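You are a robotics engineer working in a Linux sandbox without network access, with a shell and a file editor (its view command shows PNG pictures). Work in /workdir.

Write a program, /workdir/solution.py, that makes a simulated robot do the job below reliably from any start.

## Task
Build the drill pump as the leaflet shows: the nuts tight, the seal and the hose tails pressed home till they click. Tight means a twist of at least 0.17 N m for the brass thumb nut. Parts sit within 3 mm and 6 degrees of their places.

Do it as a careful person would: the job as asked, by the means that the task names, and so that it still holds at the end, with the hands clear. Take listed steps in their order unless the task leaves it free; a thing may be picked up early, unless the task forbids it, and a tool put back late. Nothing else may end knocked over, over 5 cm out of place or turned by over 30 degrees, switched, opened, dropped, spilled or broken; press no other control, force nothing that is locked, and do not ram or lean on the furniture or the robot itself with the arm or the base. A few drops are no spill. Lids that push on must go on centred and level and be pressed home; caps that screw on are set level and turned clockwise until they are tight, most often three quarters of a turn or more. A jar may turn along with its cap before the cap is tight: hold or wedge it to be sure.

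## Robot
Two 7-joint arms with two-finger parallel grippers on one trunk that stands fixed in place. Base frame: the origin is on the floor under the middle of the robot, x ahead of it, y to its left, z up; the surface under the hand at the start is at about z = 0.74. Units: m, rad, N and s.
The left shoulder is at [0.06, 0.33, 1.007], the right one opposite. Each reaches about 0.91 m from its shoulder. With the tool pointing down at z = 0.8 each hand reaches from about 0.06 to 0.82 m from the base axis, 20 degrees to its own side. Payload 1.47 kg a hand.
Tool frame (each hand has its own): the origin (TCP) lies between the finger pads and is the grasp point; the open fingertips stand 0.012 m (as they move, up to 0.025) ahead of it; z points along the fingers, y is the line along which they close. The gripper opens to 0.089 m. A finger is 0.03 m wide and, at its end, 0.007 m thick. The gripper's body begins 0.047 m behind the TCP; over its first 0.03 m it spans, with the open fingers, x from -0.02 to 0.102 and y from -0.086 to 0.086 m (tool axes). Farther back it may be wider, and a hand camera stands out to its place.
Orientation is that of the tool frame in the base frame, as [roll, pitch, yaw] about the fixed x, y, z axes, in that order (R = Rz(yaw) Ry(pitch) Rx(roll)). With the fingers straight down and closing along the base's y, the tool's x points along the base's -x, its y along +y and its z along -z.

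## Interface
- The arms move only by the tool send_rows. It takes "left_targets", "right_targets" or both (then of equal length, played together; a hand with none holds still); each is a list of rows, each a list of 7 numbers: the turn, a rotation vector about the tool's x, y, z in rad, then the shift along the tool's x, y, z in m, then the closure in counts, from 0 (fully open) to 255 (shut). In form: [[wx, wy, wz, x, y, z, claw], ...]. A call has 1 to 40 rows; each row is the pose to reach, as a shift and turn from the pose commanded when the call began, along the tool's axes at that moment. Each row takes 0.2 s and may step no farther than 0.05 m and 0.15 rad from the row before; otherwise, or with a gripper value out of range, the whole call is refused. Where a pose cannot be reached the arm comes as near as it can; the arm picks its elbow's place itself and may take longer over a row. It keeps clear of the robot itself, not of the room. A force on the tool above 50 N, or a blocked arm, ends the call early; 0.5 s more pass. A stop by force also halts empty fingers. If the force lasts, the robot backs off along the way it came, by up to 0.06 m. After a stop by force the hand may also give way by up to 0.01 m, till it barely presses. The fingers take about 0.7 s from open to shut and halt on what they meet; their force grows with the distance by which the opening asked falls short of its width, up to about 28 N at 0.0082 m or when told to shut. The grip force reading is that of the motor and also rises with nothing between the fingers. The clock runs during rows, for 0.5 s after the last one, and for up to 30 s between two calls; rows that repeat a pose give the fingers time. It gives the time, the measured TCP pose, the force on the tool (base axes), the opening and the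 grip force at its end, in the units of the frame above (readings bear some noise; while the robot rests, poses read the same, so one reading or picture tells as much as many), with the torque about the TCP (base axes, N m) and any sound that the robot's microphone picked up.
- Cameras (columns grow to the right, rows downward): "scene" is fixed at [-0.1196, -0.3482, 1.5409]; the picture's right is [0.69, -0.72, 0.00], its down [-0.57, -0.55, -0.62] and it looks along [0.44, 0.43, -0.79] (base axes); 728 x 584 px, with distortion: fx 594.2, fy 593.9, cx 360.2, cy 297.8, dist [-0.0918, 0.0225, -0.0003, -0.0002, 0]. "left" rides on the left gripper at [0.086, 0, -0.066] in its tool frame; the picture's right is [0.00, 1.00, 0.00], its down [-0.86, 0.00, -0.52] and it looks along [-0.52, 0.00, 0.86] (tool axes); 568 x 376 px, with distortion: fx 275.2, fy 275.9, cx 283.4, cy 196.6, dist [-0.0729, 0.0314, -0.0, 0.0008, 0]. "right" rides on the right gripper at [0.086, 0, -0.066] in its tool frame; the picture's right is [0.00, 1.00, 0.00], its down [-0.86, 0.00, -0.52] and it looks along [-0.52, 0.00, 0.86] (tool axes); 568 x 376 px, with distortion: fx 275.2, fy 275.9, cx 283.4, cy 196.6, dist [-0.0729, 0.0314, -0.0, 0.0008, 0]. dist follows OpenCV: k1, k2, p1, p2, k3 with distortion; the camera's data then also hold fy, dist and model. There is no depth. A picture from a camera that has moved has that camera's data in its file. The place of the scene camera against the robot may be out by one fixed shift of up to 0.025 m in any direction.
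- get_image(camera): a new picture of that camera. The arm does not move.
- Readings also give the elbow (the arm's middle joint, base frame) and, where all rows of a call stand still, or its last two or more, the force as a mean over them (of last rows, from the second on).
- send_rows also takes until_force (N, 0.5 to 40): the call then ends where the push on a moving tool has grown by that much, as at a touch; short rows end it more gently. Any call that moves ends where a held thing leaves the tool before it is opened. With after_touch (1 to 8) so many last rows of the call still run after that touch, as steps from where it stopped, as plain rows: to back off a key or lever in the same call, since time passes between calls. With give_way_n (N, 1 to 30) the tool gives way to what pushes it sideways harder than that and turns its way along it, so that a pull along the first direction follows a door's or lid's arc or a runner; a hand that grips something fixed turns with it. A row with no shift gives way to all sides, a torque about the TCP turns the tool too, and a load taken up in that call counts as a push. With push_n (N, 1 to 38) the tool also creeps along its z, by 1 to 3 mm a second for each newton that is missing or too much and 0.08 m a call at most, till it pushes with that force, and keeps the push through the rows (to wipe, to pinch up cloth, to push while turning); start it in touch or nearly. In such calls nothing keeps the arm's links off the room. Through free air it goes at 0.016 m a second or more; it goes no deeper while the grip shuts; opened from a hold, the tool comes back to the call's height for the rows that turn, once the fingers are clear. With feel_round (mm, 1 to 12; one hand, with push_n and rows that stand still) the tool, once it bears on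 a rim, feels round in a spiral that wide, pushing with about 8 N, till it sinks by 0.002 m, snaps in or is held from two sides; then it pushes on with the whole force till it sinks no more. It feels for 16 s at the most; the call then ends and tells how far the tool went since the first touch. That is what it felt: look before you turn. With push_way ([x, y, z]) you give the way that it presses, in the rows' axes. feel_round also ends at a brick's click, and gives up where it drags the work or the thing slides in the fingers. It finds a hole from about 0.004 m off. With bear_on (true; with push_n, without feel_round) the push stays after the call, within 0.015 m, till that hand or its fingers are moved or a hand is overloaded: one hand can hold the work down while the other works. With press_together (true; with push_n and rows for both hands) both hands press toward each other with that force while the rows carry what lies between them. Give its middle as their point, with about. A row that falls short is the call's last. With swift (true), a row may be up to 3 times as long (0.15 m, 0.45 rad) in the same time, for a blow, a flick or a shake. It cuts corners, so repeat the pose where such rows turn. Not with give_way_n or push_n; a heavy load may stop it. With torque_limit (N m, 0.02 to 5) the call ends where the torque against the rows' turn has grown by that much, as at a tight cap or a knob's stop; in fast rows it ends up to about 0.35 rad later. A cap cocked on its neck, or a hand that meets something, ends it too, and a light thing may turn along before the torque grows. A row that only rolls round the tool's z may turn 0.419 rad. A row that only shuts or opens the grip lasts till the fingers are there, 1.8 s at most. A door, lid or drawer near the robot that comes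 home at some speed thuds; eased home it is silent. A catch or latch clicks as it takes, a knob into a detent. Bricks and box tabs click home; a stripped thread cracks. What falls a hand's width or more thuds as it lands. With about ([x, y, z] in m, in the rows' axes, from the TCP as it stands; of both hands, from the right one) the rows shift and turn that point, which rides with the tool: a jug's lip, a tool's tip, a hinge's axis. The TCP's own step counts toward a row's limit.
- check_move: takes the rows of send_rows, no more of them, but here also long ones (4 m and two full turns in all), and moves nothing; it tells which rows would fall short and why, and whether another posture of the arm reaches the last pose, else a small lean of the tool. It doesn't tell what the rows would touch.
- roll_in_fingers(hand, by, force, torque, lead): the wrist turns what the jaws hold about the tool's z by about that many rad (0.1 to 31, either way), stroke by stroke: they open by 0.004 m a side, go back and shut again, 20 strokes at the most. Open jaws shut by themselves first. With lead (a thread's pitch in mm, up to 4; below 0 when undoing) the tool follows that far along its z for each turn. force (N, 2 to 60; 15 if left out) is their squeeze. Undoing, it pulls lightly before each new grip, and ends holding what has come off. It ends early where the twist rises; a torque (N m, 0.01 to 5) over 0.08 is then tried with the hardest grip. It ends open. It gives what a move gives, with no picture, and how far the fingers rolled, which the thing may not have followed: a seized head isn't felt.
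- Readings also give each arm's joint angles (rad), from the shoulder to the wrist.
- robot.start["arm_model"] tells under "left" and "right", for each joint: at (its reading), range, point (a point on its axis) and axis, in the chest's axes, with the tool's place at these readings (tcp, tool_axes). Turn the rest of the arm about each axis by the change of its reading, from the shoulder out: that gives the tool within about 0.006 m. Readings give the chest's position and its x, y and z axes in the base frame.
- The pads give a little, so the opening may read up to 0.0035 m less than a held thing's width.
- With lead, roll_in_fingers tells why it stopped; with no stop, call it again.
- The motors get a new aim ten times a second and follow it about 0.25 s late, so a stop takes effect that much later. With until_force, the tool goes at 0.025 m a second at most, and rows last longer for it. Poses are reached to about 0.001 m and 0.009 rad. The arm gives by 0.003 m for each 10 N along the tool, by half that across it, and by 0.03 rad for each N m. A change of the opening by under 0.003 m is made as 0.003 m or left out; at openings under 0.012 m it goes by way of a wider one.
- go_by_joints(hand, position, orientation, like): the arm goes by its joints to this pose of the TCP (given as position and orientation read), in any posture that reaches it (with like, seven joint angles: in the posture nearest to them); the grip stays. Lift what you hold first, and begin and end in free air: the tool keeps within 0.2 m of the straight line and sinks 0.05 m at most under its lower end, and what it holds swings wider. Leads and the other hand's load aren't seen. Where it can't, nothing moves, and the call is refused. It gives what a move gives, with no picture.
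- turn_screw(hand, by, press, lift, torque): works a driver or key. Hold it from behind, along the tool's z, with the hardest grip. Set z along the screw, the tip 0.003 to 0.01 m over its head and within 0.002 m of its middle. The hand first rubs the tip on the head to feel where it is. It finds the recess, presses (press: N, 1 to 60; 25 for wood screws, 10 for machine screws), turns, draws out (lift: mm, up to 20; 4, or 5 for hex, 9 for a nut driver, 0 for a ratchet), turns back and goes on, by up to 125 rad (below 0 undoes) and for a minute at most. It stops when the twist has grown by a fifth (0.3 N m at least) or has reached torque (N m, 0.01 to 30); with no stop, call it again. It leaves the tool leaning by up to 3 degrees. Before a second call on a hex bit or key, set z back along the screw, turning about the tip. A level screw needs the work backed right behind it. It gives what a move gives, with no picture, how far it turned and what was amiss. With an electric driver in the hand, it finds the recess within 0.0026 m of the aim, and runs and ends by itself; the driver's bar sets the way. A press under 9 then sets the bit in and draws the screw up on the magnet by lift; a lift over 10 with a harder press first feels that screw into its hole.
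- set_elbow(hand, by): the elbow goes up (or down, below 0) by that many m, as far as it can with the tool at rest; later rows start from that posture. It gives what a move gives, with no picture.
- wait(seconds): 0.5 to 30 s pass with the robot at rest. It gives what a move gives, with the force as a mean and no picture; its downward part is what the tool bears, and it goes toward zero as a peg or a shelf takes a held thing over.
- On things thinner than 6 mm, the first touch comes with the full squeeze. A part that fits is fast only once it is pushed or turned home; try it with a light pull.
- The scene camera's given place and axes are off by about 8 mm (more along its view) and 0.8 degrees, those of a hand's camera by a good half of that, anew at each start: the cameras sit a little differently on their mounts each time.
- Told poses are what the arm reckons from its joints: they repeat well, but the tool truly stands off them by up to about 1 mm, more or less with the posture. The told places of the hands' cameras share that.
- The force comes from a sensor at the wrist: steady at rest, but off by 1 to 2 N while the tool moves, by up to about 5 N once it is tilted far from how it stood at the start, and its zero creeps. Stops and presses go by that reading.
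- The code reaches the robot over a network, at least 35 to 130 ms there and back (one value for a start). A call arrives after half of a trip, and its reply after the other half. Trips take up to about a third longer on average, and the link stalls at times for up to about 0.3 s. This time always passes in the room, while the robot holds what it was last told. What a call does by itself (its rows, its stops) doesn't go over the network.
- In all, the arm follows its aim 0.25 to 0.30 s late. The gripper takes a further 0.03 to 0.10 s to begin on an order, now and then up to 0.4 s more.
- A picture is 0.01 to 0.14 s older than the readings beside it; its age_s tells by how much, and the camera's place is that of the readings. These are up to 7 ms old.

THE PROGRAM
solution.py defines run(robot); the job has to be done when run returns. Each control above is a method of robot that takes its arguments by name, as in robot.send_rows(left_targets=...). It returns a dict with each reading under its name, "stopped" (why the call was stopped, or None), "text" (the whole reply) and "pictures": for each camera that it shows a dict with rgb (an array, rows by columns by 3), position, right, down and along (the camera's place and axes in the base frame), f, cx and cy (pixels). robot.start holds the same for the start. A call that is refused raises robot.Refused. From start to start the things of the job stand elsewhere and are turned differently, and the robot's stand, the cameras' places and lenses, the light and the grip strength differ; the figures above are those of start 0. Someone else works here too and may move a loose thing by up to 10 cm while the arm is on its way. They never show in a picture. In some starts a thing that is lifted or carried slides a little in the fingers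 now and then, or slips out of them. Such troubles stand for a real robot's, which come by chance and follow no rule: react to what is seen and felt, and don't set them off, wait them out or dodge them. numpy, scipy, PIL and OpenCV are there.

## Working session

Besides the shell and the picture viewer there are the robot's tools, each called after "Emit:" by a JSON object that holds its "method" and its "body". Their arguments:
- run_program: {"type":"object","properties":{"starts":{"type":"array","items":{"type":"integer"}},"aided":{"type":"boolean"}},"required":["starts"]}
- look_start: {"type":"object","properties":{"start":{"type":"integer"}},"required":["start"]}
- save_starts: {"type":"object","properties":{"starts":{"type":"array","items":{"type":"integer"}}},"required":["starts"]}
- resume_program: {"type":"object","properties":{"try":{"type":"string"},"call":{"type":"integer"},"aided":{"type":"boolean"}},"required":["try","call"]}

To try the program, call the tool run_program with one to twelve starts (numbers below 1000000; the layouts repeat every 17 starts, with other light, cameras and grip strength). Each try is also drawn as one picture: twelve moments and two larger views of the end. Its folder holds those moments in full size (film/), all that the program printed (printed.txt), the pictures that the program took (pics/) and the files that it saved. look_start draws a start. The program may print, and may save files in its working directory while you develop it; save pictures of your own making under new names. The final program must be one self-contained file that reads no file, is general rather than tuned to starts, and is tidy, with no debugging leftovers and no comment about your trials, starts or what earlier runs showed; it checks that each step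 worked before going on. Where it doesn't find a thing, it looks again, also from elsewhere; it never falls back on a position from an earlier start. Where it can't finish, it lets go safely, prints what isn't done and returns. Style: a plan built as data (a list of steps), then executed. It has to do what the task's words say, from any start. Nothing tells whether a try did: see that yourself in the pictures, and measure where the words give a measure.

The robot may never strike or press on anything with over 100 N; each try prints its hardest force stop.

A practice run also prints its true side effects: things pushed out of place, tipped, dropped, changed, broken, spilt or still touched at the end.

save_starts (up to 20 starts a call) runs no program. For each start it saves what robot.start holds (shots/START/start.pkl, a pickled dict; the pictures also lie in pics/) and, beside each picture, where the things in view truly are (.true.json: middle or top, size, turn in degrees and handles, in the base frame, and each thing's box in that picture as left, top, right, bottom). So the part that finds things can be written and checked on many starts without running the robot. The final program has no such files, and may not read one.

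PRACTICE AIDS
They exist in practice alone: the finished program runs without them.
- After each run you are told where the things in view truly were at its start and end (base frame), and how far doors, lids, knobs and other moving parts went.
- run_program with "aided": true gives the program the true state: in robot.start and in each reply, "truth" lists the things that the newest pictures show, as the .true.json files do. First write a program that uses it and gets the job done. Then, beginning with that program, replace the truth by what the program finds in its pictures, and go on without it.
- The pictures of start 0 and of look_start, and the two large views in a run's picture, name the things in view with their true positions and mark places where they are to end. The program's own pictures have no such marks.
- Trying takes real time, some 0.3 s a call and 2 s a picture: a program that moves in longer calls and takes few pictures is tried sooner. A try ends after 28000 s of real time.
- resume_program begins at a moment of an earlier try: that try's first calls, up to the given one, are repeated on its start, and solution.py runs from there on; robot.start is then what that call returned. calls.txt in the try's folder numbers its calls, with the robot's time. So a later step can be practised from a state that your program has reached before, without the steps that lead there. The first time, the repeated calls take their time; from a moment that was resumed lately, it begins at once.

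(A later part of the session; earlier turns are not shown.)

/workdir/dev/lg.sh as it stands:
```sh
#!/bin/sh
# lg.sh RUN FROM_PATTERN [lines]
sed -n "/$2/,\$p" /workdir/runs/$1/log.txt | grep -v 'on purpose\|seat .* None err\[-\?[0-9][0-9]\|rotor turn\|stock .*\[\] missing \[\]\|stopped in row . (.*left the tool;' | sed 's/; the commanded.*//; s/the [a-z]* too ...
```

```bash
cd /workdir && cat src/70_job.py
```

```text
# ---------------------------------------------------------------- the job

Step = namedtuple("Step", "words action kind seat", defaults=[None] * 2)        # seat: in the body's frame

BOARD_LEVEL, HIGH = 752.0, 1020.0
HOVER = 55.0                        # over a grip, for a picture
TIGHT = 0.25                        # N m

# Views, as the spot looked at (y towards the arm's own side), the distance, and the tool's yaw and lean.
OVERVIEWS = [(460, 0, 430, 180, -31), (400, 120, 400, 180, -20), (400, -120, 400, 180, -20)]
SURVEY = [(0, 0, 280, 180, 0), (-35, 120, 310, 270, -8), (-35, 140, 300, 90, -31), (0, 0, 280, 90, 0),
          (-35, 60, 300, 15, -5)]


class Job:
    """The two arms at work, one at a time; the other waits at its side."""

    def __init__(self, robot):
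        self.arms = [Arm(robot, hand) for hand in ("left", "right")]
        self.scene = Scene(self.arms)
        self.arm = self.arms[1]
        self.move = None                # the move of the part in the fingers
        self.shunned = []               # arms and tool poses that did not work, with the price of another try

    # ------------------------------------------------------------ getting about

    def points(self):
        """Points of the hand and its load, in the tool's frame."""
        width = round(self.arm.width)
        load = [placed(inv(self.move.grip), skin(self.move.part.shape.solids, 8))] if self.move else []
        return np.vstack([*gripper_points(width, width), *load])

    def shun(self, pose, price=4):
        self.shunned.append((self.arm, pose, price))

    def way(self, start, goal, height):
        """Rows to a height over a goal, from where the arm has to be able to go on down to it."""
        rows = way_across(self.arm, self.scene.relief(), start, shift(z=height) @ goal, self.points())
        if rows is None or not self.arm.reaches([start, *rows, goal]):
            self.shun(goal, 12)
            self.shun(start, 6)
            raise NoWay(f"the {self.arm.hand} arm has no way to its goal")
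        return rows

    def swing(self, pose):
        """Goes by the joints to a pose high up, if need be upright first."""
        self.arm.rise(BOARD_LEVEL + 165)
        try:
            self.arm.swing_to(pose)
        except Trouble:
            self.arm.swing_to(shift(*pose[:3, 3]) @ pointing(heading(pose)))
            self.arm.go(pose)

    def over_board(self, yaw):
        return shift(*self.scene.board.pose[:2, 3] + (0, 60 * self.arm.side), HIGH) @ pointing(yaw)

    def park(self, step=None):
        if self.scene.board and self.arm.pose[2, 3] < BOARD_LEVEL + 165:
            self.arm.travel(self.way(self.arm.pose, self.over_board(heading(self.arm.pose)), 0))
        self.swing(shift(120, 760 * self.arm.side, HIGH) @ pointing(-90 * self.arm.side))

    def take_over(self, arm):
        if arm is not self.arm:
            self.park()
            self.arm = arm

    def approach(self, arm, pose, opening, height=HOVER):
        """Brings a hand over a pose, its fingers set to an opening."""
        is_parked = arm is not self.arm
        self.take_over(arm)
        if is_parked:
            self.swing(self.over_board(heading(pose)))
        arm.set_opening(opening)
        arm.travel(self.way(arm.pose, pose, height))

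    # ------------------------------------------------------------ looking

    def views_about(self, arm, spot, wanted):
        """Pictures with the fingers wide open; a view that the arm cannot get to is left out."""
        self.take_over(arm)
        arm.rise(BOARD_LEVEL + 165)
        arm.set_opening(WIDEST)
        views = []
        for x, y, distance, yaw, lean in wanted:
            with suppress(Trouble):
                self.swing(viewing(np.add(spot, (x, y * arm.side, 0)), distance, yaw * arm.side, lean))
                views.append(arm.look())
        return views

    def survey(self, spot):
        arms = sorted(self.arms, key=lambda arm: arm is not self.arm)
        views = [view for arm in arms for view in self.views_about(arm, spot, SURVEY)]
        if len({view.arm for view in views}) < 2:
            raise Trouble("an arm cannot get over the board")
        return views

    def get_bearings(self, step):
        scene = self.scene
        for overview in OVERVIEWS:
            views = self.views_about(self.arms[0], (0, 0, BOARD_LEVEL), [overview])
            pose = scene.find_body(views, BOARD_LEVEL) if views else None
            if pose is not None:
                scene.set_up(pose)
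                views += self.survey(pose[:3, 3])
                if scene.calibrate(views):
                    scene.find_pump(views)
                    scene.take_stock(views, 12)
                    return
        scene.board = None
        raise Trouble("the pump body is not in sight")

    def look_again(self, step, attempt):
        """Surveys the board anew, each time from somewhat elsewhere."""
        scene = self.scene
        views = self.survey(scene.board.pose[:3, 3] + (35, 0, 0) + (*polar(min(70, 35 * attempt), 135 * attempt), 0))
        scene.find_pump(views)
        if step.kind is VANE_KIND:
            scene.fit_rotor(scene.showing(views, scene.body) or views)
        if step.kind:
            scene.check_seat(step.kind, self.seat_of(step), views)
        scene.take_stock(views, 12 + 6 * attempt)

    def seat_of(self, step):
        return self.scene.body.pose @ turn(Z, self.scene.rotor_turn * (step.kind is VANE_KIND)) @ step.seat

    def find_seat(self, step, view, held):
        """Fits the pump to a picture from near by; gives the step's seat."""
        if not self.scene.confirm(self.scene.body, [view], held):
            raise Trouble("the pump body is not where it was")
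        if step.kind is VANE_KIND:
            self.scene.fit_rotor([view], held)
        return self.seat_of(step)

    def check_grip(self, view):
        """Notes if the held part has clearly slid or turned between the pads."""
        part, tool = self.move.part, self.arm.pose
        part.pose = tool @ inv(self.move.grip)
        pads = (0, 0, fingertips(self.arm.width) - 6)
        across = unit(np.cross(tool[:3, 1], part.middle - view.pose[:3, 3]))

        def best(pitches, slides, doubt):
            poses = [tool @ about(pads, turn(Y, pitch)) @ inv(self.move.grip) for pitch in pitches]
            return search(part.kind, [view], [], poses, np.outer(slides, across),
                          np.r_[doubt, 0.5, doubt, np.radians([0.5, 3.5, 0.5])], tool[:3, :3])

        near, far = best([0], [0], 1), best(range(-36, 37, 4), range(-12, 13), 3)
        pose, part.merit = far if far[1] > max(0.4, near[1] + 0.1) else near
        change = norm(placed(pose, part.shape.core) - placed(part.pose, part.shape.core), axis=1).max()
        if part.merit > 0.3 and part.kind is not VANE_KIND and change > 1.7:
            self.move, part.pose = self.move._replace(grip=inv(pose) @ tool), pose

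    def check_hold(self):
        if abs(self.arm.width - self.move.hold.width) > 2.5:
            raise Trouble(f"the {self.move.part.kind.name} has slipped")

    # ------------------------------------------------------------ handling

    def planner(self, part):
        return Planner(self.scene, part, self.arm, self.shunned)

    def see_tilt(self, move):
        """Looks at a part from the side, since a picture from over its grip does not tell how it slopes."""
        pose = self.planner(move.part).side_view(move)
        if pose is not None:
            with suppress(NoWay):
                self.approach(move.arm, pose, move.hold.opening, 0)
                self.scene.look_closely(move.part, self.arm.look(), doubt_tilt=True)

    def line_up(self, move):
        """Brings the fingers over a part; tells whether the move, seen from there, can go on as planned."""
        part, planned = move.part, move.part.pose @ move.grip

        def is_as_planned():
            pose = part.pose @ move.grip
            return norm(pose[:3, 3] - planned[:3, 3]) < 8 and norm(rotation_vector(inv(pose) @ planned)) < 0.15

        if part.pose[2, 2] < 0.999:
            self.see_tilt(move)
        if not is_as_planned():
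            return False
        try:
            self.approach(move.arm, part.pose @ move.grip, move.hold.opening)
            view = self.arm.look()
            self.scene.fit_board(view)
            if not self.scene.look_closely(part, view):
                self.scene.loose.remove(part)
                self.shun(planned)          # glare may hide it from this side
                raise Trouble(f"the {part.kind.name} is not where it was")
            self.way(part.pose @ move.grip, move.goal @ move.grip, 20)
        except NoWay:
            return False
        return is_as_planned()

    def pick(self, move):
        """Grips the part under the fingers and lifts it."""
        arm, part, hold, pose = move.arm, move.part, move.hold, move.part.pose @ move.grip
        ends, _ = gripper_points(round(hold.width), round(hold.opening))
        pose = shift(z=np.clip(self.scene.relief(but=part).lack(pose, ends, 0) + 1, 0, 2)) @ pose
        arm.go_over(pose)
        if arm.feel(shift(z=3) @ pose, 5):
            arm.feel(shift(z=-hold.dip) @ pose, 3, stride=1.5)
        if arm.pose[2, 3] - pose[2, 3] > 1.5:
            self.shun(pose)
            raise Trouble(f"the fingers met something beside the {part.kind.name}")
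        arm.set_opening(0)
        if abs(arm.width - hold.width) > 2.5:
            self.shun(pose)
            raise Trouble(f"the fingers did not get the {part.kind.name}")
        self.shun(pose, 2)          # should the part be left behind, another grip comes first
        self.scene.loose.remove(part)
        self.move = move._replace(grip=inv(part.pose) @ arm.pose)
        arm.travel(arm.rows(arm.pose, shift(z=30) @ arm.pose, stride=8))

    def push_free(self, push):
        arm = push.arm
        self.approach(arm, push.start, 0)
        self.shun(push.start)
        arm.go_over(push.start)
        if push.is_on_top:
            arm.feel(shift(z=-3) @ push.start, 4)
            arm.follow([arm.pose] * 2 + arm.rows(arm.pose, shift(*push.way) @ arm.pose, stride=3), push_n=5)
        elif arm.feel(push.start, 4):
            arm.feel(shift(*push.way) @ arm.pose, 8)

    def carry(self):
        """Takes the held part to a place over its goal."""
        self.arm.travel(self.way(self.arm.pose, self.move.goal @ self.move.grip, 20))
        self.check_hold()

    def let_go(self):
        """Opens the fingers and draws them up; gives the part, at its last known pose."""
        part, arm = self.move.part, self.arm
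        part.pose = arm.pose @ inv(self.move.grip)
        arm.set_opening(self.move.hold.opening)
        self.move = None
        arm.rise(arm.pose[2, 3] + HOVER)
        return part

    def lay_down(self):
        self.carry()
        self.check_grip(self.arm.look())
        pose = self.move.goal @ self.move.grip
        self.arm.go_over(pose)
        self.arm.feel(shift(z=-3) @ pose, 3, stride=2.5)
        part = self.let_go()
        part.pose = shift(z=self.scene.relief().lack(part.pose, part.shape.corners, 0).clip(-12, 0)) @ part.pose
        self.scene.loose.append(part)

    def height_over(self, seat):
        self.check_hold()
        return (self.arm.pose @ inv(self.move.grip))[2, 3] - seat[2, 3]

    def insert(self, step):
        """Lowers the held part into its seat, until it can be left to sink."""
        arm, kind = self.arm, step.kind
        caught = kind.release + 0.4 * (kind.entry - kind.release)
        self.carry()
        hover = arm.pose
        for attempt in range(3):
            view = arm.look()
            self.check_grip(view)
            if attempt and self.move.part.merit < 0.2 and kind is not VANE_KIND:
                break
            seat = kind.nearest_alike(self.find_seat(step, view, [self.move.part]), self.move.goal)
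            arm.go_over(seat @ self.move.grip)
            arm.feel(shift(z=kind.release) @ seat @ self.move.grip, 4, stride=2.5)
            if self.height_over(seat) > caught:
                arm.bear_down()
            if self.height_over(seat) > caught:
                arm.bear_down(feel_round=3)
                self.check_grip(arm.look())
            if self.height_over(seat) < caught + 0.5:
                return
            arm.rise(hover[2, 3])
        self.shun(self.move.goal @ self.move.grip)
        raise Trouble(f"the {kind.name} does not go in")

    def straighten_rotor(self):
        """Turns the rotor square to the body, by the vane that is held in its slot."""
        angle, axis = self.scene.rotor_turn, self.scene.body.pose[:3, 3]
        if abs(angle) > 2.5:
            self.arm.follow([about(axis, turn(Z, -share * angle)) @ self.arm.pose
                             for share in np.linspace(0, 1, 2 + int(abs(angle) / 3))], until_force=8)

    def see_seated(self, step):
        """Takes a picture of the step's seat and gives the part in it."""
        view = self.arm.look()
        held = [Part(step.kind, self.seat_of(step))]
        part = self.scene.check_seat(step.kind, self.find_seat(step, view, held), [view])
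        if part is None:
            raise Trouble(f"the {step.kind.name} is not down in its seat")
        return part

    def choose_move(self, step):
        """The best move of a part for the step, or of one that is in its way; a part that is hemmed in is pushed."""
        scene, kind, seat = self.scene, step.kind, self.seat_of(step)
        parts = [part for part in scene.loose if part.kind is kind]
        if not parts:
            raise Trouble(f"no loose {kind.name} is in sight")
        on_the_seat = [part for part in parts if norm(part.middle - Part(kind, seat).middle) < 2 * kind.shape.radius]
        planners = [self.planner(part) for part in on_the_seat or parts]
        move = next_move(planners, seat)
        if np.isinf(move.cost):
            neighbours = {other for planner in planners for other in scene.neighbours(planner.part)}
            move = min([move] + [self.planner(other).move_aside() for other in neighbours], key=cost_of)
        if np.isinf(move.cost):
            push = min((planner.push() for planner in planners), key=cost_of)
            if np.isfinite(push.cost):
                self.push_free(push)
            else:                   # it may have been a shadow: search afresh
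                scene.loose = [part for part in scene.loose if part.kind is not kind]
            raise Trouble(f"the {kind.name} is hemmed in")
        return move

    def put_in(self, step):
        """Takes a part to its seat, by way of other places where it has to be gripped anew."""
        scene, kind = self.scene, step.kind
        for _ in range(12):
            if scene.fitted_at(kind, self.seat_of(step)):
                return
            move = self.choose_move(step)
            if not self.line_up(move):
                continue
            self.pick(move)
            if move.is_final:
                self.insert(step)
                if kind is VANE_KIND:
                    self.straighten_rotor()
                self.let_go()
                self.see_seated(step)
            else:
                self.lay_down()
        raise Trouble(f"the {kind.name} cannot be brought to its seat")

    def stand_over(self, step, height, narrow, wide):
        """Brings the fingers over the part in the step's seat; gives their pose at a height on it."""
        self.put_in(step)
        part = self.scene.fitted_at(step.kind, self.seat_of(step))
        arm, stance = self.planner(part).stance(height, narrow, wide)
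        self.approach(arm, part.pose @ stance, wide)
        pose = self.see_seated(step).pose @ stance
        arm.go_over(pose)
        return pose

    def tighten(self, step):
        pose, arm = self.stand_over(step, 6, 24, 32), self.arm
        if not arm.feel(pose, 5):
            raise Trouble("the fingers met something beside the nut")
        is_tight = arm.roll(TIGHT)
        arm.rise(pose[2, 3] + HOVER)
        if not is_tight:
            raise Trouble("the nut does not get tight")
        if self.see_seated(step).pose[2, 3] > self.seat_of(step)[2, 3] - THREAD + 2:
            raise Trouble("the nut is not down on the cover")

    def press(self, step):
        """Presses a part home with the fingertips, until it clicks."""
        opening = 17 if step.kind is SEAL_KIND else 0
        pose, arm = self.stand_over(step, step.kind.shape.corners[:, 2].max(), opening, opening), self.arm
        clicks = arm.clicks
        arm.feel(shift(z=2) @ pose, 5)
        for force in (26, 36):
            if arm.clicks == clicks:
                arm.feel(shift(z=-20) @ pose, force, stride=1)
        arm.rise(pose[2, 3] + HOVER)
        if arm.clicks == clicks:
            raise Trouble(f"the {step.kind.name} does not click")

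    # ------------------------------------------------------------ steps

    def free_hand(self):
        """Puts down what is still held, and lifts the open fingers clear."""
        arm = self.arm
        if self.move and arm.width > 2:
            self.move = Planner(self.scene, self.move.part, arm, []).way_down(self.move)
            with suppress(Trouble):
                self.lay_down()
        if self.move and arm.width > 2:
            arm.feel(shift(z=min(0, self.scene.relief().lack(arm.pose, self.points(), 0))) @ arm.pose, 3)
        if self.move:
            self.let_go()
        elif arm.opening == 0 and arm.width > 2:
            arm.set_opening(arm.width + 8)
        arm.rise(BOARD_LEVEL + 165)

    def do(self, step):
        """Tries a step, with a new look round after each mishap; tells whether it got done."""
        self.shunned = []
        for attempt in range(10):
            try:
                if attempt and self.scene.board:
                    self.look_again(step, attempt - 1)
                step.action(self, step)
                return True
            except (Trouble, ValueError) as trouble:        # the latter from a fit with nothing to go on
                print(f"{step.words}: {trouble}")
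                with suppress(Trouble):
                    self.free_hand()
        return False


def make_plan():
    def put(words, kind, seat):
        return Step(words, Job.put_in, kind, seat)

    plan = [Step("find the pump body and the parts", Job.get_bearings),
            put("set the rotor into the body", ROTOR_KIND, ROTOR_SEAT)]
    plan += [put(f"slide vane {k + 1} into its slot", VANE_KIND, seat) for k, seat in enumerate(VANE_SEATS)]
    plan += [put("lay the gasket on", GASKET_KIND, shift(z=40)), put("set the cover on", COVER_KIND, shift(z=43))]
    for k, stud in enumerate(STUDS):
        nut = put(f"set nut {k + 1} on its stud", NUT_KIND, shift(*stud, 56))
        plan += [nut, nut._replace(words=f"tighten nut {k + 1}", action=Job.tighten)]
    seal = put("set the seal on the shaft", SEAL_KIND, shift(z=59))
    plan += [seal, seal._replace(words="press the seal home", action=Job.press)]
    for k, port in enumerate(PORTS):
        tail = put(f"set hose tail {k + 1} into its port", TAIL_KIND, shift(*port, 30))
        plan += [tail, tail._replace(words=f"press hose tail {k + 1} home", action=Job.press)]
    return plan + [Step("take the hands away", Job.park)]


def run(robot):
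    job, plan = Job(robot), make_plan()
    for number, step in enumerate(plan):
        if not job.do(step):
            with suppress(Trouble):
                job.park()
            print("Not done: " + "; ".join(step.words for step in plan[number:]) + ".")
            return
    print("The pump is built.")
```

```bash
cd /workdir && cat runs/042_start124/printed.txt | tail -40; echo; sh dev/lg.sh 042_start124 'slide vane 4' 60 | cut -c1-220
```

```text
set the rotor into the body: dropped on purpose
slide vane 1 into its slot: dropped on purpose
slide vane 2 into its slot: dropped on purpose
slide vane 3 into its slot: dropped on purpose
slide vane 4 into its slot: dropped on purpose
slide vane 4 into its slot: the vane is hemmed in
slide vane 4 into its slot: the vane is hemmed in
slide vane 4 into its slot: the vane is hemmed in
slide vane 4 into its slot: the vane is hemmed in
slide vane 4 into its slot: the vane is hemmed in
slide vane 4 into its slot: the vane is hemmed in
slide vane 4 into its slot: the vane is hemmed in
slide vane 4 into its slot: the vane is hemmed in
slide vane 4 into its slot: the fingers met something beside the vane
Not done: slide vane 4 into its slot; lay the gasket on; set the cover on; set nut 1 on its stud; tighten nut 1; set nut 2 on its stud; tighten nut 2; set nut 3 on its stud; tighten nut 3; set the seal on the shaft; press the seal home; set hose tail 1 into its port; press hose tail 1 home; set hose tail 2 into its port; press hose tail 2 home; take the hands away.
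real 2641

== slide vane 4 into its slot (t693, real 887, v80)
pick vane right cost19.0 final=False part [417, 216, 755] tilt90.0 yaw-135.5 tooltilt 60>30
refused the right arm was refused: it found no way there; nothing moved
v80 side vane True m0.66 moved[1, 0, 0][0, 0, 1] err[2, 0, 1]
v81 close vane True m0.33 moved[-1, -1, -0][0, 0, 1] err[1, -1, 1]
t731 r until3 at [442, 190, 776] w25.6 FORCE
DROPPED at [350, 45, 820] tilt20.9 yaw-172.1
let go at [350, 45, 820] tilt20.9 yaw-172.1 w0.0
stock [431, -25, 753] tilt0.0 yaw-5.1 [('vane', 0.47)] missing []
TROUBLE in choose_move the vane is hemmed in w88.8
stock [430, -25, 753] tilt0.1 yaw-5.1 [('vane', 0.41)] missing []
TROUBLE in choose_move the vane is hemmed in w88.8
pick vane left cost16.3 final=False part [747, 203, 742] tilt12.5 yaw177.0 tooltilt 25>30
v112 side vane True m0.45 moved[-28, -27, 8][58, 70, 43] err[280, 199, -31] tilt100/0
PUSH left cost-2.4 [720, 178, 780] by [-32, 0, 0] top=True
TROUBLE in choose_move the vane is hemmed in w0.0
stock [430, -25, 753] tilt0.0 yaw-5.1 [('vane', 0.48)] missing []
TROUBLE in choose_move the vane is hemmed in w88.8
PUSH right cost-0.6 [735, -347, 782] by [-24, 20, 0] top=True
TROUBLE in choose_move the vane is hemmed in w0.0
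stock [430, -25, 753] tilt0.1 yaw-5.1 [(' tail', 0.5)] missing []
TROUBLE in choose_move the vane is hemmed in w88.8
TROUBLE in choose_move the vane is hemmed in w88.8
TROUBLE in choose_move the vane is hemmed in w88.8
stock [430, -25, 753] tilt0.0 yaw-5.1 [('vane', 0.48)] missing []
pick vane right cost12.0 final=True part [682, -302, 741] tilt12.1 yaw165.6 tooltilt 12>0
v173 side vane True m0.28 moved[-0, 7, 0][-2, 0, -9] err[232, -267, -26] tilt14/0
pick vane right cost17.3 final=False part [681, -295, 741] tilt14.5 yaw156.5 tooltilt 23>15
v174 side vane True m0.25 moved[-1, -5, 0][0, -1, 0] err[230, -273, -26] tilt14/0
v175 close vane True m0.34 moved[0, 1, -0][0, 1, 1] err[231, -272, -26] tilt14/0
t1477 r until5 at [674, -287, 787] w12.8 FORCE
TROUBLE in pick the fingers met something beside the vane w12.8
```

```bash
cd /workdir && cat dev/log.py dev/rv.py dev/t_hem.py dev/lg.sh; cat src/40_parts.py
```

```text
# ---- development logging
import pickle, time as _time
LOG = dict(views=[], truth=[], f=open('log.txt', 'w'), t0=_time.time())
def say(*a):
    print(*a, file=LOG['f'], flush=True)
def r1(x, n=1): return np.round(np.array(x, float), n).tolist()
def pstr(P): return f"{r1(P[:3,3])} tilt{angle_between(P[:3,2],Z):.1f} yaw{np.degrees(np.arctan2(P[1,0],P[0,0])):.1f}"
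_call = Arm.call
def call(self, control, **a):
    n = LOG['n'] = LOG.get('n', 0) + 1
    try: _call(self, control, **a)
    except Trouble as x: say('   refused', x); raise
    r = self.reply; opts = ' '.join(f'{k[:5]}{v}' for k, v in a.items() if k in ('until_force', 'feel_round', 'by', 'push_n'))
    extra = [l for l in r['text'].split('\n') if l.split(':')[0].split(' ')[0] not in ('time_s', 'chest') and not l.startswith(('left_', 'right_', 'left joints', 'right joints', 'stops so far', 'strokes'))]
    extra = ['FORCE' if 'changed by as much' in e else e[:110] for e in extra]
    if extra or 'by' in a or VERBOSE:
        say(f"   t{r['time_s']:.0f} {self.hand[0]} {opts} at {r1(self.pose[:3,3])} w{self.width:.1f} F{r[self.hand+'_force']} j3 {r[self.hand+'_joint angles'][2]}", *extra)
VERBOSE = False
_way = way_across
def way_across(arm, relief, start, goal, points):
    rows = _way(arm, relief, start, goal, points)
    if rows is None: say('   NOWAY', pstr(start), pstr(goal)); pickle.dump((arm.hand, relief, start, goal, points), open('noway.pkl', 'wb')) if 0 else 0
    return rows
def reaches(self, poses, _r=Arm.reaches):
    ok = _r(self, poses)
    if not ok:
        some = [poses[k] for k in np.unique(np.linspace(0, len(poses) - 1, 40).round().astype(int))]
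        say('   NOREACH', len(some), pstr(poses[0]), pstr(poses[-1]), self.reply[self.hand + '_joint angles'], self.robot.check_move(**self.targets(some))['text'][:400])
    return ok
Arm.reaches = reaches
Arm.call = call
def look(self):
    r = self.robot.get_image(camera=self.hand); v = View(r['pictures'][self.hand], self)
    LOG['truth'] = r.get('truth') or []; job = LOG['job']; sc = job.scene
    LOG['views'].append(dict(hand=self.hand, picture=r['pictures'][self.hand], pose=self.pose, width=self.width, truth=LOG['truth'], tag=LOG.get('tag'), step=LOG.get('step'),
        mount=self.mount, wb=self.white_balance, body=sc.body and sc.body.pose, board=sc.board and sc.board.pose, loose=[(p.kind.name, p.pose) for p in sc.loose], fitted=[(p.kind.name, p.pose) for p in sc.fitted],
        held=job.move and (job.move.part.kind.name, job.move.grip)))
    v.number = len(LOG['views']) - 1
    return v
Arm.look = look
def true_of(part):
    T = [t for t in LOG['truth'] if part.kind.name in t['name'] and 'centre' in t]
    if not T: return ''
    t = min(T, key=lambda t: norm(1000 * np.array(t['centre']) - part.middle))
    c = placed(part.pose, part.shape.middle[None])[0]
    return f"err{r1(c - 1000 * np.array(t['centre']))}" + (f" tilt{angle_between(part.pose[:3,2],Z):.0f}/{t.get('tilt')}" if abs(angle_between(part.pose[:3,2],Z) - t.get('tilt', 0)) > 5 else '')
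_confirm = Scene.confirm
def confirm(self, part, views, held=(), **k):
    old = part.pose; ok = _confirm(self, part, views, held, **k)
    if len(views) == 1 and part is self.body and (norm(part.pose[:3,3]-old[:3,3]) > 1.5 or not ok): say(f"   v{views[0].number} confirm {part.kind.name} {ok} m{part.merit:.2f} moved{r1(part.pose[:3,3]-old[:3,3])}{r1(np.degrees(rotation_vector(part.pose@inv(old))))} {true_of(part)}")
    return ok
Scene.confirm = confirm
_rotor = Scene.fit_rotor
def fit_rotor(self, views, held=()):
    _rotor(self, views, held); T = {t['name']: t.get('yaw') for t in LOG['truth']}
    say(f"   v{views[0].number} rotor turn {self.rotor_turn:.1f} true {'pump rotor' in T and 'pump body' in T and (T['pump rotor'] - T['pump body'] + 45) % 90 - 45}")
Scene.fit_rotor = fit_rotor
_seat = Scene.check_seat
def check_seat(self, kind, seat, views):
    p = _seat(self, kind, seat, views)
    if p is None or len(views) > 1 or kind is NUT_KIND: say(f"   v{views[0].number} seat {kind.name} {p and round(float(p.pose[2,3]-seat[2,3]),1)} {true_of(Part(kind, seat))}")
    return p
Scene.check_seat = check_seat
_stock = Scene.take_stock
def take_stock(self, *a):
    _stock(self, *a); say('   stock', pstr(self.body.pose), [(p.kind.name[-5:], round(float(p.merit), 2)) for p in self.loose if p.merit < 0.5], 'missing', [k.name for k in KINDS if self.missing(k)])
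Scene.take_stock = take_stock
def wrap(name, before=None, after=None):
    f = getattr(Job, name)
    def g(self, *a):
        LOG['job'] = self; old = LOG.get('tag'); LOG['tag'] = name; b = before and before(self, *a)
        try: r = f(self, *a)
        except Trouble as x:
            if not hasattr(x, 'told'): x.told = 1; say('   TROUBLE in', name, x, f'w{self.arm.width:.1f}')
            raise
        finally: LOG['tag'] = old
        after and after(self, b, *a); return r
    setattr(Job, name, g)
def step_note(self, step):
    LOG['step'] = step.words; say(f"== {step.words} (t{self.arm.reply['time_s']:.0f}, real {_time.time()-LOG['t0']:.0f}, v{len(LOG['views'])})")
wrap('do', step_note)
wrap('pick'); wrap('line_up', lambda s, m: say(f"  pick {m.part.kind.name} {m.arm.hand} cost{m.cost:.1f} final={m.is_final} part {pstr(m.part.pose)} tooltilt {angle_between((m.part.pose@m.grip)[:3,2],-Z):.0f}>{angle_between((m.goal@m.grip)[:3,2],-Z):.0f}"))
wrap('let_go', lambda s: say(f"   let go at {pstr(s.arm.pose@inv(s.move.grip))} w{s.arm.width:.1f}"))
def grip_note(self, old, view):
    P = inv(self.move.grip); O = inv(old); mid = self.move.part.shape.middle[None]
    say(f"   v{view.number} grip m{self.move.part.merit:.2f} slid{r1((placed(P,mid)-placed(O,mid))[0])}{r1(np.degrees(rotation_vector(P@inv(O))))} {true_of(self.move.part)}")
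wrap('check_grip', lambda s, v: s.move.grip, grip_note)
for _n in ('tighten', 'press', 'insert', 'see_tilt', 'choose_move', 'lay_down', 'look_again', 'put_in', 'get_bearings', 'stand_over', 'free_hand'): wrap(_n)
_carry = Job.carry
DROPPED = []; RNG = np.random.default_rng()
def carry(self):
    if sum(w.startswith('DROP') and w[4:] in LOG['step'] for w in SKIP) > DROPPED.count(LOG['step']):
        DROPPED.append(LOG['step']); arm = self.arm
        rows = self.way(arm.pose, self.move.goal @ self.move.grip, 20)
        arm.travel(rows[:max(1, int(len(rows) * RNG.uniform(0, 1.15)))])
        arm.set_opening(self.move.hold.opening); arm.set_opening(0); say('   DROPPED at', pstr(arm.pose @ inv(self.move.grip))); raise Trouble('dropped on purpose')
    _carry(self)
Job.carry = carry
wrap('push_free', lambda s, p: say(f"  PUSH {p.arm.hand} cost{p.cost:.1f} {r1(p.start[:3,3])} by {r1(p.way)} top={p.is_on_top}"))
_close = Scene.look_closely
def look_closely(self, part, view, **k):
    old = part.pose; ok = _close(self, part, view, **k)
    say(f"   v{view.number} {'side' if k else 'close'} {part.kind.name} {ok} m{part.merit:.2f} moved{r1(part.pose[:3,3]-old[:3,3])}{r1(np.degrees(rotation_vector(part.pose@inv(old))),0)} {true_of(part)}"); return ok
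Scene.look_closely = look_closely
_bear = Job.get_bearings
def get_bearings(self, step):
    if 'ASSUME' not in SKIP: return _bear(self, step)
    sc = self.scene; self.views_about(self.arms[0], (0, 0, BOARD_LEVEL), OVERVIEWS[:1])
    t = next(t for t in LOG['truth'] if t['name'] == 'pump body')
    sc.set_up(shift(*1000 * np.array(t['centre']) - (1, 0, 32)) @ turn(Z, t['yaw'] + 90))
    for s in LOG['plan']:
        if any(w in s.words for w in SKIP if w not in ('vane', 'seal', 'tail')) and s.kind and not sc.fitted_at(s.kind, sc.body.pose @ s.seat): sc.fitted.append(Part(s.kind, sc.body.pose @ s.seat))
    views = self.survey(sc.body.pose[:3, 3]); pair = [sc.body, sc.board]; old = sc.body.pose
    fit(pair, views, pair + sc.fitted, (8, 6, 4, 3, 2, 1.5, 1.5), slack(3, 1, 0.1, 2), cameras=self.arms); sc.surroundings.pose = sc.board.pose
    new, sc.body.pose = sc.body.pose, old; sc.move_body(new)
    sc.find_pump(views); sc.take_stock(views, 12)
Job.get_bearings = get_bearings
_run = run
def run(robot):
    global make_plan
    plan = LOG['plan'] = make_plan(); make_plan = lambda: [s for s in plan if not any(w in s.words for w in SKIP)]
    try: _run(robot)
    finally: pickle.dump(LOG['views'], open('views.pkl', 'wb')); print('real', round(_time.time() - LOG['t0']))
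# replay of logged views
exec(open('/workdir/dev/data.py').read())
KN={k.name:k for k in KINDS}
def logged(run):
    return pickle.load(open(glob.glob(f'/workdir/runs/{run}/views.pkl')[0],'rb'))
def restore(x):
    a=FakeArm(x['hand']); a.pose,a.width,a.mount,a.white_balance=x['pose'],x['width'],x['mount'],x['wb']; a.chain=Chain(ST,x['hand'])
    v=View(x['picture'],a); sc=Scene([a])
    if x['body'] is not None:
        sc.set_up(x['body']); sc.board.pose=sc.surroundings.pose=x['board']
    sc.loose=[Part(KN[n],p) for n,p in x['loose']]; sc.fitted=[Part(KN[n],p) for n,p in x['fitted']]
    held=Part(KN[x['held'][0]],a.pose@inv(x['held'][1])) if x['held'] else None
    return v,sc,held
if __name__=='__main__' and sys.argv[0].endswith('rv.py'):
    L=logged(sys.argv[1]); ims=[]; mode=os.environ.get('M','')
    for n in sys.argv[2:]:
        x=L[int(n)]; v,sc,held=restore(x)
        th=[] if 'n' in mode else [t for t in [sc.body,held]+sc.fitted+sc.loose if t]
        z=float(os.environ.get('Z',0))
        im=draw(v,th,zoom=z,half=int(200/z),centre=placed(x['pose'],np.array([[0,0,float(os.environ.get('D',55))]]))[0]) if z else draw(v,th)
        cv2.putText(im,n,(4,16),0,0.6,(255,255,0),2); ims.append(im)
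    sheet(ims,min(len(ims),3 if z else 2))
# plan from the last logged scene of runs
exec(open('/workdir/dev/rv.py').read())
def two_arms(x):
    v,sc,held=restore(x); arms=[]
    for h in('left','right'):
        a=FakeArm(h); a.chain=Chain(ST,h); a.side=1 if h=='left' else -1; arms.append(a)
    sc.arms=arms; sc.shoulders=[Thing(SHOULDER, shift(*arm.chain.shoulder)) for arm in arms]; return sc
if sys.argv[0].endswith('t_hem.py'):
  for run in sys.argv[1:]:
    sc=two_arms(logged(run)[-1]); seat=sc.body.pose@turn(Z,180)@shift(19.8,0,16)
    for p in [p for p in sc.loose if p.kind is VANE_KIND]:
        p.pose=sc.settled(p); t0=time.time()
        pl=Planner(sc,p,sc.arms[0],[]); _,st=pl.grip_strains(p.pose)
        print(run,np.round(p.middle),np.round(p.pose[2,:3],2),[(h.width,[int(np.isfinite(s).sum()) for s in d.values()]) for h,d in st.items()],'into %.1f'%pl.move_into(seat).cost,'towards %.1f'%pl.move_towards(seat).cost,'spots',np.round(pl.free_spots())[:,:2].tolist(),'%.1fs'%(time.time()-t0))
#!/bin/sh
# lg.sh RUN FROM_PATTERN [lines]
sed -n "/$2/,\$p" /workdir/runs/$1/log.txt | grep -v 'on purpose\|seat .* None err\[-\?[0-9][0-9]\|rotor turn\|stock .*\[\] missing \[\]\|stopped in row . (.*left the tool;' | sed 's/; the commanded.*//; s/the [a-z]* tool went since the first touch/went/; s/ j3 [-0-9.]*//; s/TROUBLE in \([a-z_]*\) the [a-z]* arm did not get through.*left the tool/SLIP \1/; s/slid\[-\?0.0, -\?0.0, -\?0.0\]\[-\?0.0, -\?0.0, -\?0.0\]//; s/\.[0-9]\([],]\)/\1/g; s/ F\[[^]]*\]//; s/^ *//' | cut -c1-140 | head -${3:-60}
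# ---------------------------------------------------------------- parts

ROUND = 24                          # the number of spins that are tried with a round part
LEANS, ALL_ROUND = range(-135, 136, 15), range(-165, 181, 15)
SIDES = (0, -6, 6, -11, 11)


class Hold:
    """Grips on one place of a part: a line along its z, from low to high, that lies between the pads.

    On a thin part the fingertips go deeper by up to a dip, until they touch what it lies on.
    """

    def __init__(self, width, low, high, point, yaws=(0,), leans=LEANS, sides=SIDES, dip=0.0, price=0.0,
                 axes=np.eye(4)):
        self.width, self.opening, self.dip = width, width + 8, dip
        self.line = placed(axes, np.linspace((*point[:2], low), (*point[:2], high), 21))
        self.ways = [(axes @ shift(*point) @ pointing(yaw, lean) @ shift(-side, 0, depth - fingertips(width)),
                      price + 0.5 * (lean / 45) ** 2 + abs(side) / 15)
                     for yaw, lean, side, depth in product(yaws, leans, sides, (0, 3, 6, 10))]

    def grips(self, shape, alikes):
        """Tool poses in the part's frame (ways, turns that leave the part alike), and each way's cost."""
        tip, length = fingertips(self.width), norm(self.line[-1] - self.line[0])
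        ends, _ = gripper_points(self.width + 4, self.opening)
        poses, costs = [], []
        for pose, cost in self.ways:
            x, _, z = placed(inv(pose), self.line).T
            past = max(0, 3 - self.dip) * abs(x[-1] - x[0]) / length        # the tips have to pass the widest place
            contact = length * np.mean((abs(x) < 15) & (z < tip + 0.01 - past) & (z > tip - 35))
            if contact > min(5.0, 0.4 * length) and not shape.holds(placed(pose, ends), 0.8).any():
                poses.append(alikes @ pose)
                costs.append(cost + 1.5 * min(length, 20) / contact)
        return np.array(poses), np.array(costs)


def end_to_end(length, radius):
    """The hold on both faces of a round part that lies on its side."""
    return Hold(length, -radius, radius, (0, 0, 0), [0, 180], [0], price=2, axes=shift(z=length / 2) @ turn(X, 90))


class Kind:
    """A kind of part: how it looks and may lie, how it is gripped, and how it goes into its seat.

    It is alike after 1 / folds of a turn.  Entry is its height over the seat when it meets the
    last rim on its way down, and release the height from which it is left to sink.
    """

    def __init__(self, name, count, shape, colour, folds, lies, holds=(), entry=0.0, release=1.0, rests=(),
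                 is_reversible=False):
        self.name, self.count, self.shape, self.colour, self.folds = name, count, shape, colour, folds
        self.entry, self.release = entry, release
        self.lies = [resting(shape, attitude) for attitude in lies]
        self.rests = [np.eye(4)] + [resting(shape, turn(Z, yaw) @ attitude)
                                    for attitude in rests for yaw in range(-135, 136, 45)]
        ends = [np.eye(4)] + [about(shape.middle, turn(X, 180))] * is_reversible
        self.alikes = np.array([turn(Z, 360 * k / folds) @ end for end in ends for k in range(folds)])
        self.grips = {hold: hold.grips(shape, self.alikes) for hold in holds}

    def nearest_alike(self, pose, other):
        """The pose, turned as near to another as the symmetry allows."""
        if self.folds == ROUND:
            return pose @ turn(Z, np.degrees(rotation_vector(inv(pose) @ other)[2]))
        return min(pose @ self.alikes, key=lambda alike: norm(alike[:3, :3] - other[:3, :3]))


class Part(Thing):
    def __init__(self, kind, pose):
        super().__init__(kind.shape, pose)
        self.kind, self.merit = kind, 0.0


BODY_KIND = Kind("pump body", 1, BODY, blue, 1, attitudes([0], range(0, 360, 6)))
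ROTOR_KIND = Kind("rotor", 1, ROTOR, brass, 4, attitudes([0, 18, 38], [0, 30, 60]) + attitudes([90, 117, 132]),
                  [Hold(10.0, 35, 78, (0, 0, 55), range(0, 90, 15), range(-60, 61, 15), [0]),
                   Hold(56.0, 7, 33, (0, 0, 20), range(0, 90, 15), sides=[0], price=3)],
                  entry=7, rests=[turn(Y, 38)])
VANE_KIND = Kind("vane", 4, VANE, dark, 2,
                 [turn(Z, yaw) @ side for yaw in range(0, 180, 15) for side in (np.eye(4), turn(X, 90), turn(Y, 90))],
                 [Hold(5.0, 0, 24, (0, 0, 20), sides=[-3]),
                  Hold(5.0, 0, 24, (5, 0, 12), leans=range(-135, -44, 15), sides=[-14, 0, 14], price=3),
                  Hold(17.5, 0, 24, (0, 2.5, 18.7), [90, 270], sides=[-11, 0, 11], dip=6),
                  Hold(23.5, -9, 9, (0, 2.5, 0), [270], range(-15, 121, 15), [-14, -7, 0, 7, 14], dip=6,
                       axes=shift(z=12) @ turn(Y, 90))],
                 entry=24, release=12, rests=[turn(X, 90), turn(Y, 90)], is_reversible=True)
GASKET_KIND = Kind("gasket", 1, GASKET, red, 3,
                   attitudes([0], range(0, 120, 8)) + attitudes([12], range(0, 120, 20)),
                   [Hold(10.6, 0, 3, (-37.3, 0, 1.5), [90, 270], [0], [0], dip=5)], entry=24, release=5)
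COVER_KIND = Kind("cover", 1, COVER, pale, 3,
                  attitudes([0], range(0, 120, 8)) + attitudes([13], range(0, 120, 20)),
                  [Hold(27.0, 7, 22, (0, 0, 15), range(0, 120, 15), range(-30, 31, 15), [0])], entry=21)
NUT_KIND = Kind("thumb nut", 3, NUT, brass, ROUND, attitudes([0, 33, 90, 180]),
                [Hold(24.0, 7, 18, (0, 0, 12.5), leans=ALL_ROUND), end_to_end(18.0, 7)],
                entry=8, rests=[turn(Y, 90), turn(Y, 110)])
SEAL_KIND = Kind("seal", 1, SEAL, dark, ROUND, attitudes([0, 33, 90, 180]),
                 [Hold(34.0, 0, 13, (0, 0, 8), leans=ALL_ROUND)], entry=7, rests=[turn(Y, 90)])
TAIL_KIND = Kind("hose tail", 2, TAIL, green, ROUND, attitudes([0, 15, 30, 90, 103, 125]),
                 [Hold(13.4, 25, 50, (0, 0, 39)), Hold(24.6, 12, 25, (0, 0, 18.5), price=5), end_to_end(50.0, 6)],
                 entry=10, rests=[turn(Y, 90)])
KINDS = [ROTOR_KIND, COVER_KIND, GASKET_KIND, SEAL_KIND, TAIL_KIND, NUT_KIND, VANE_KIND]
```

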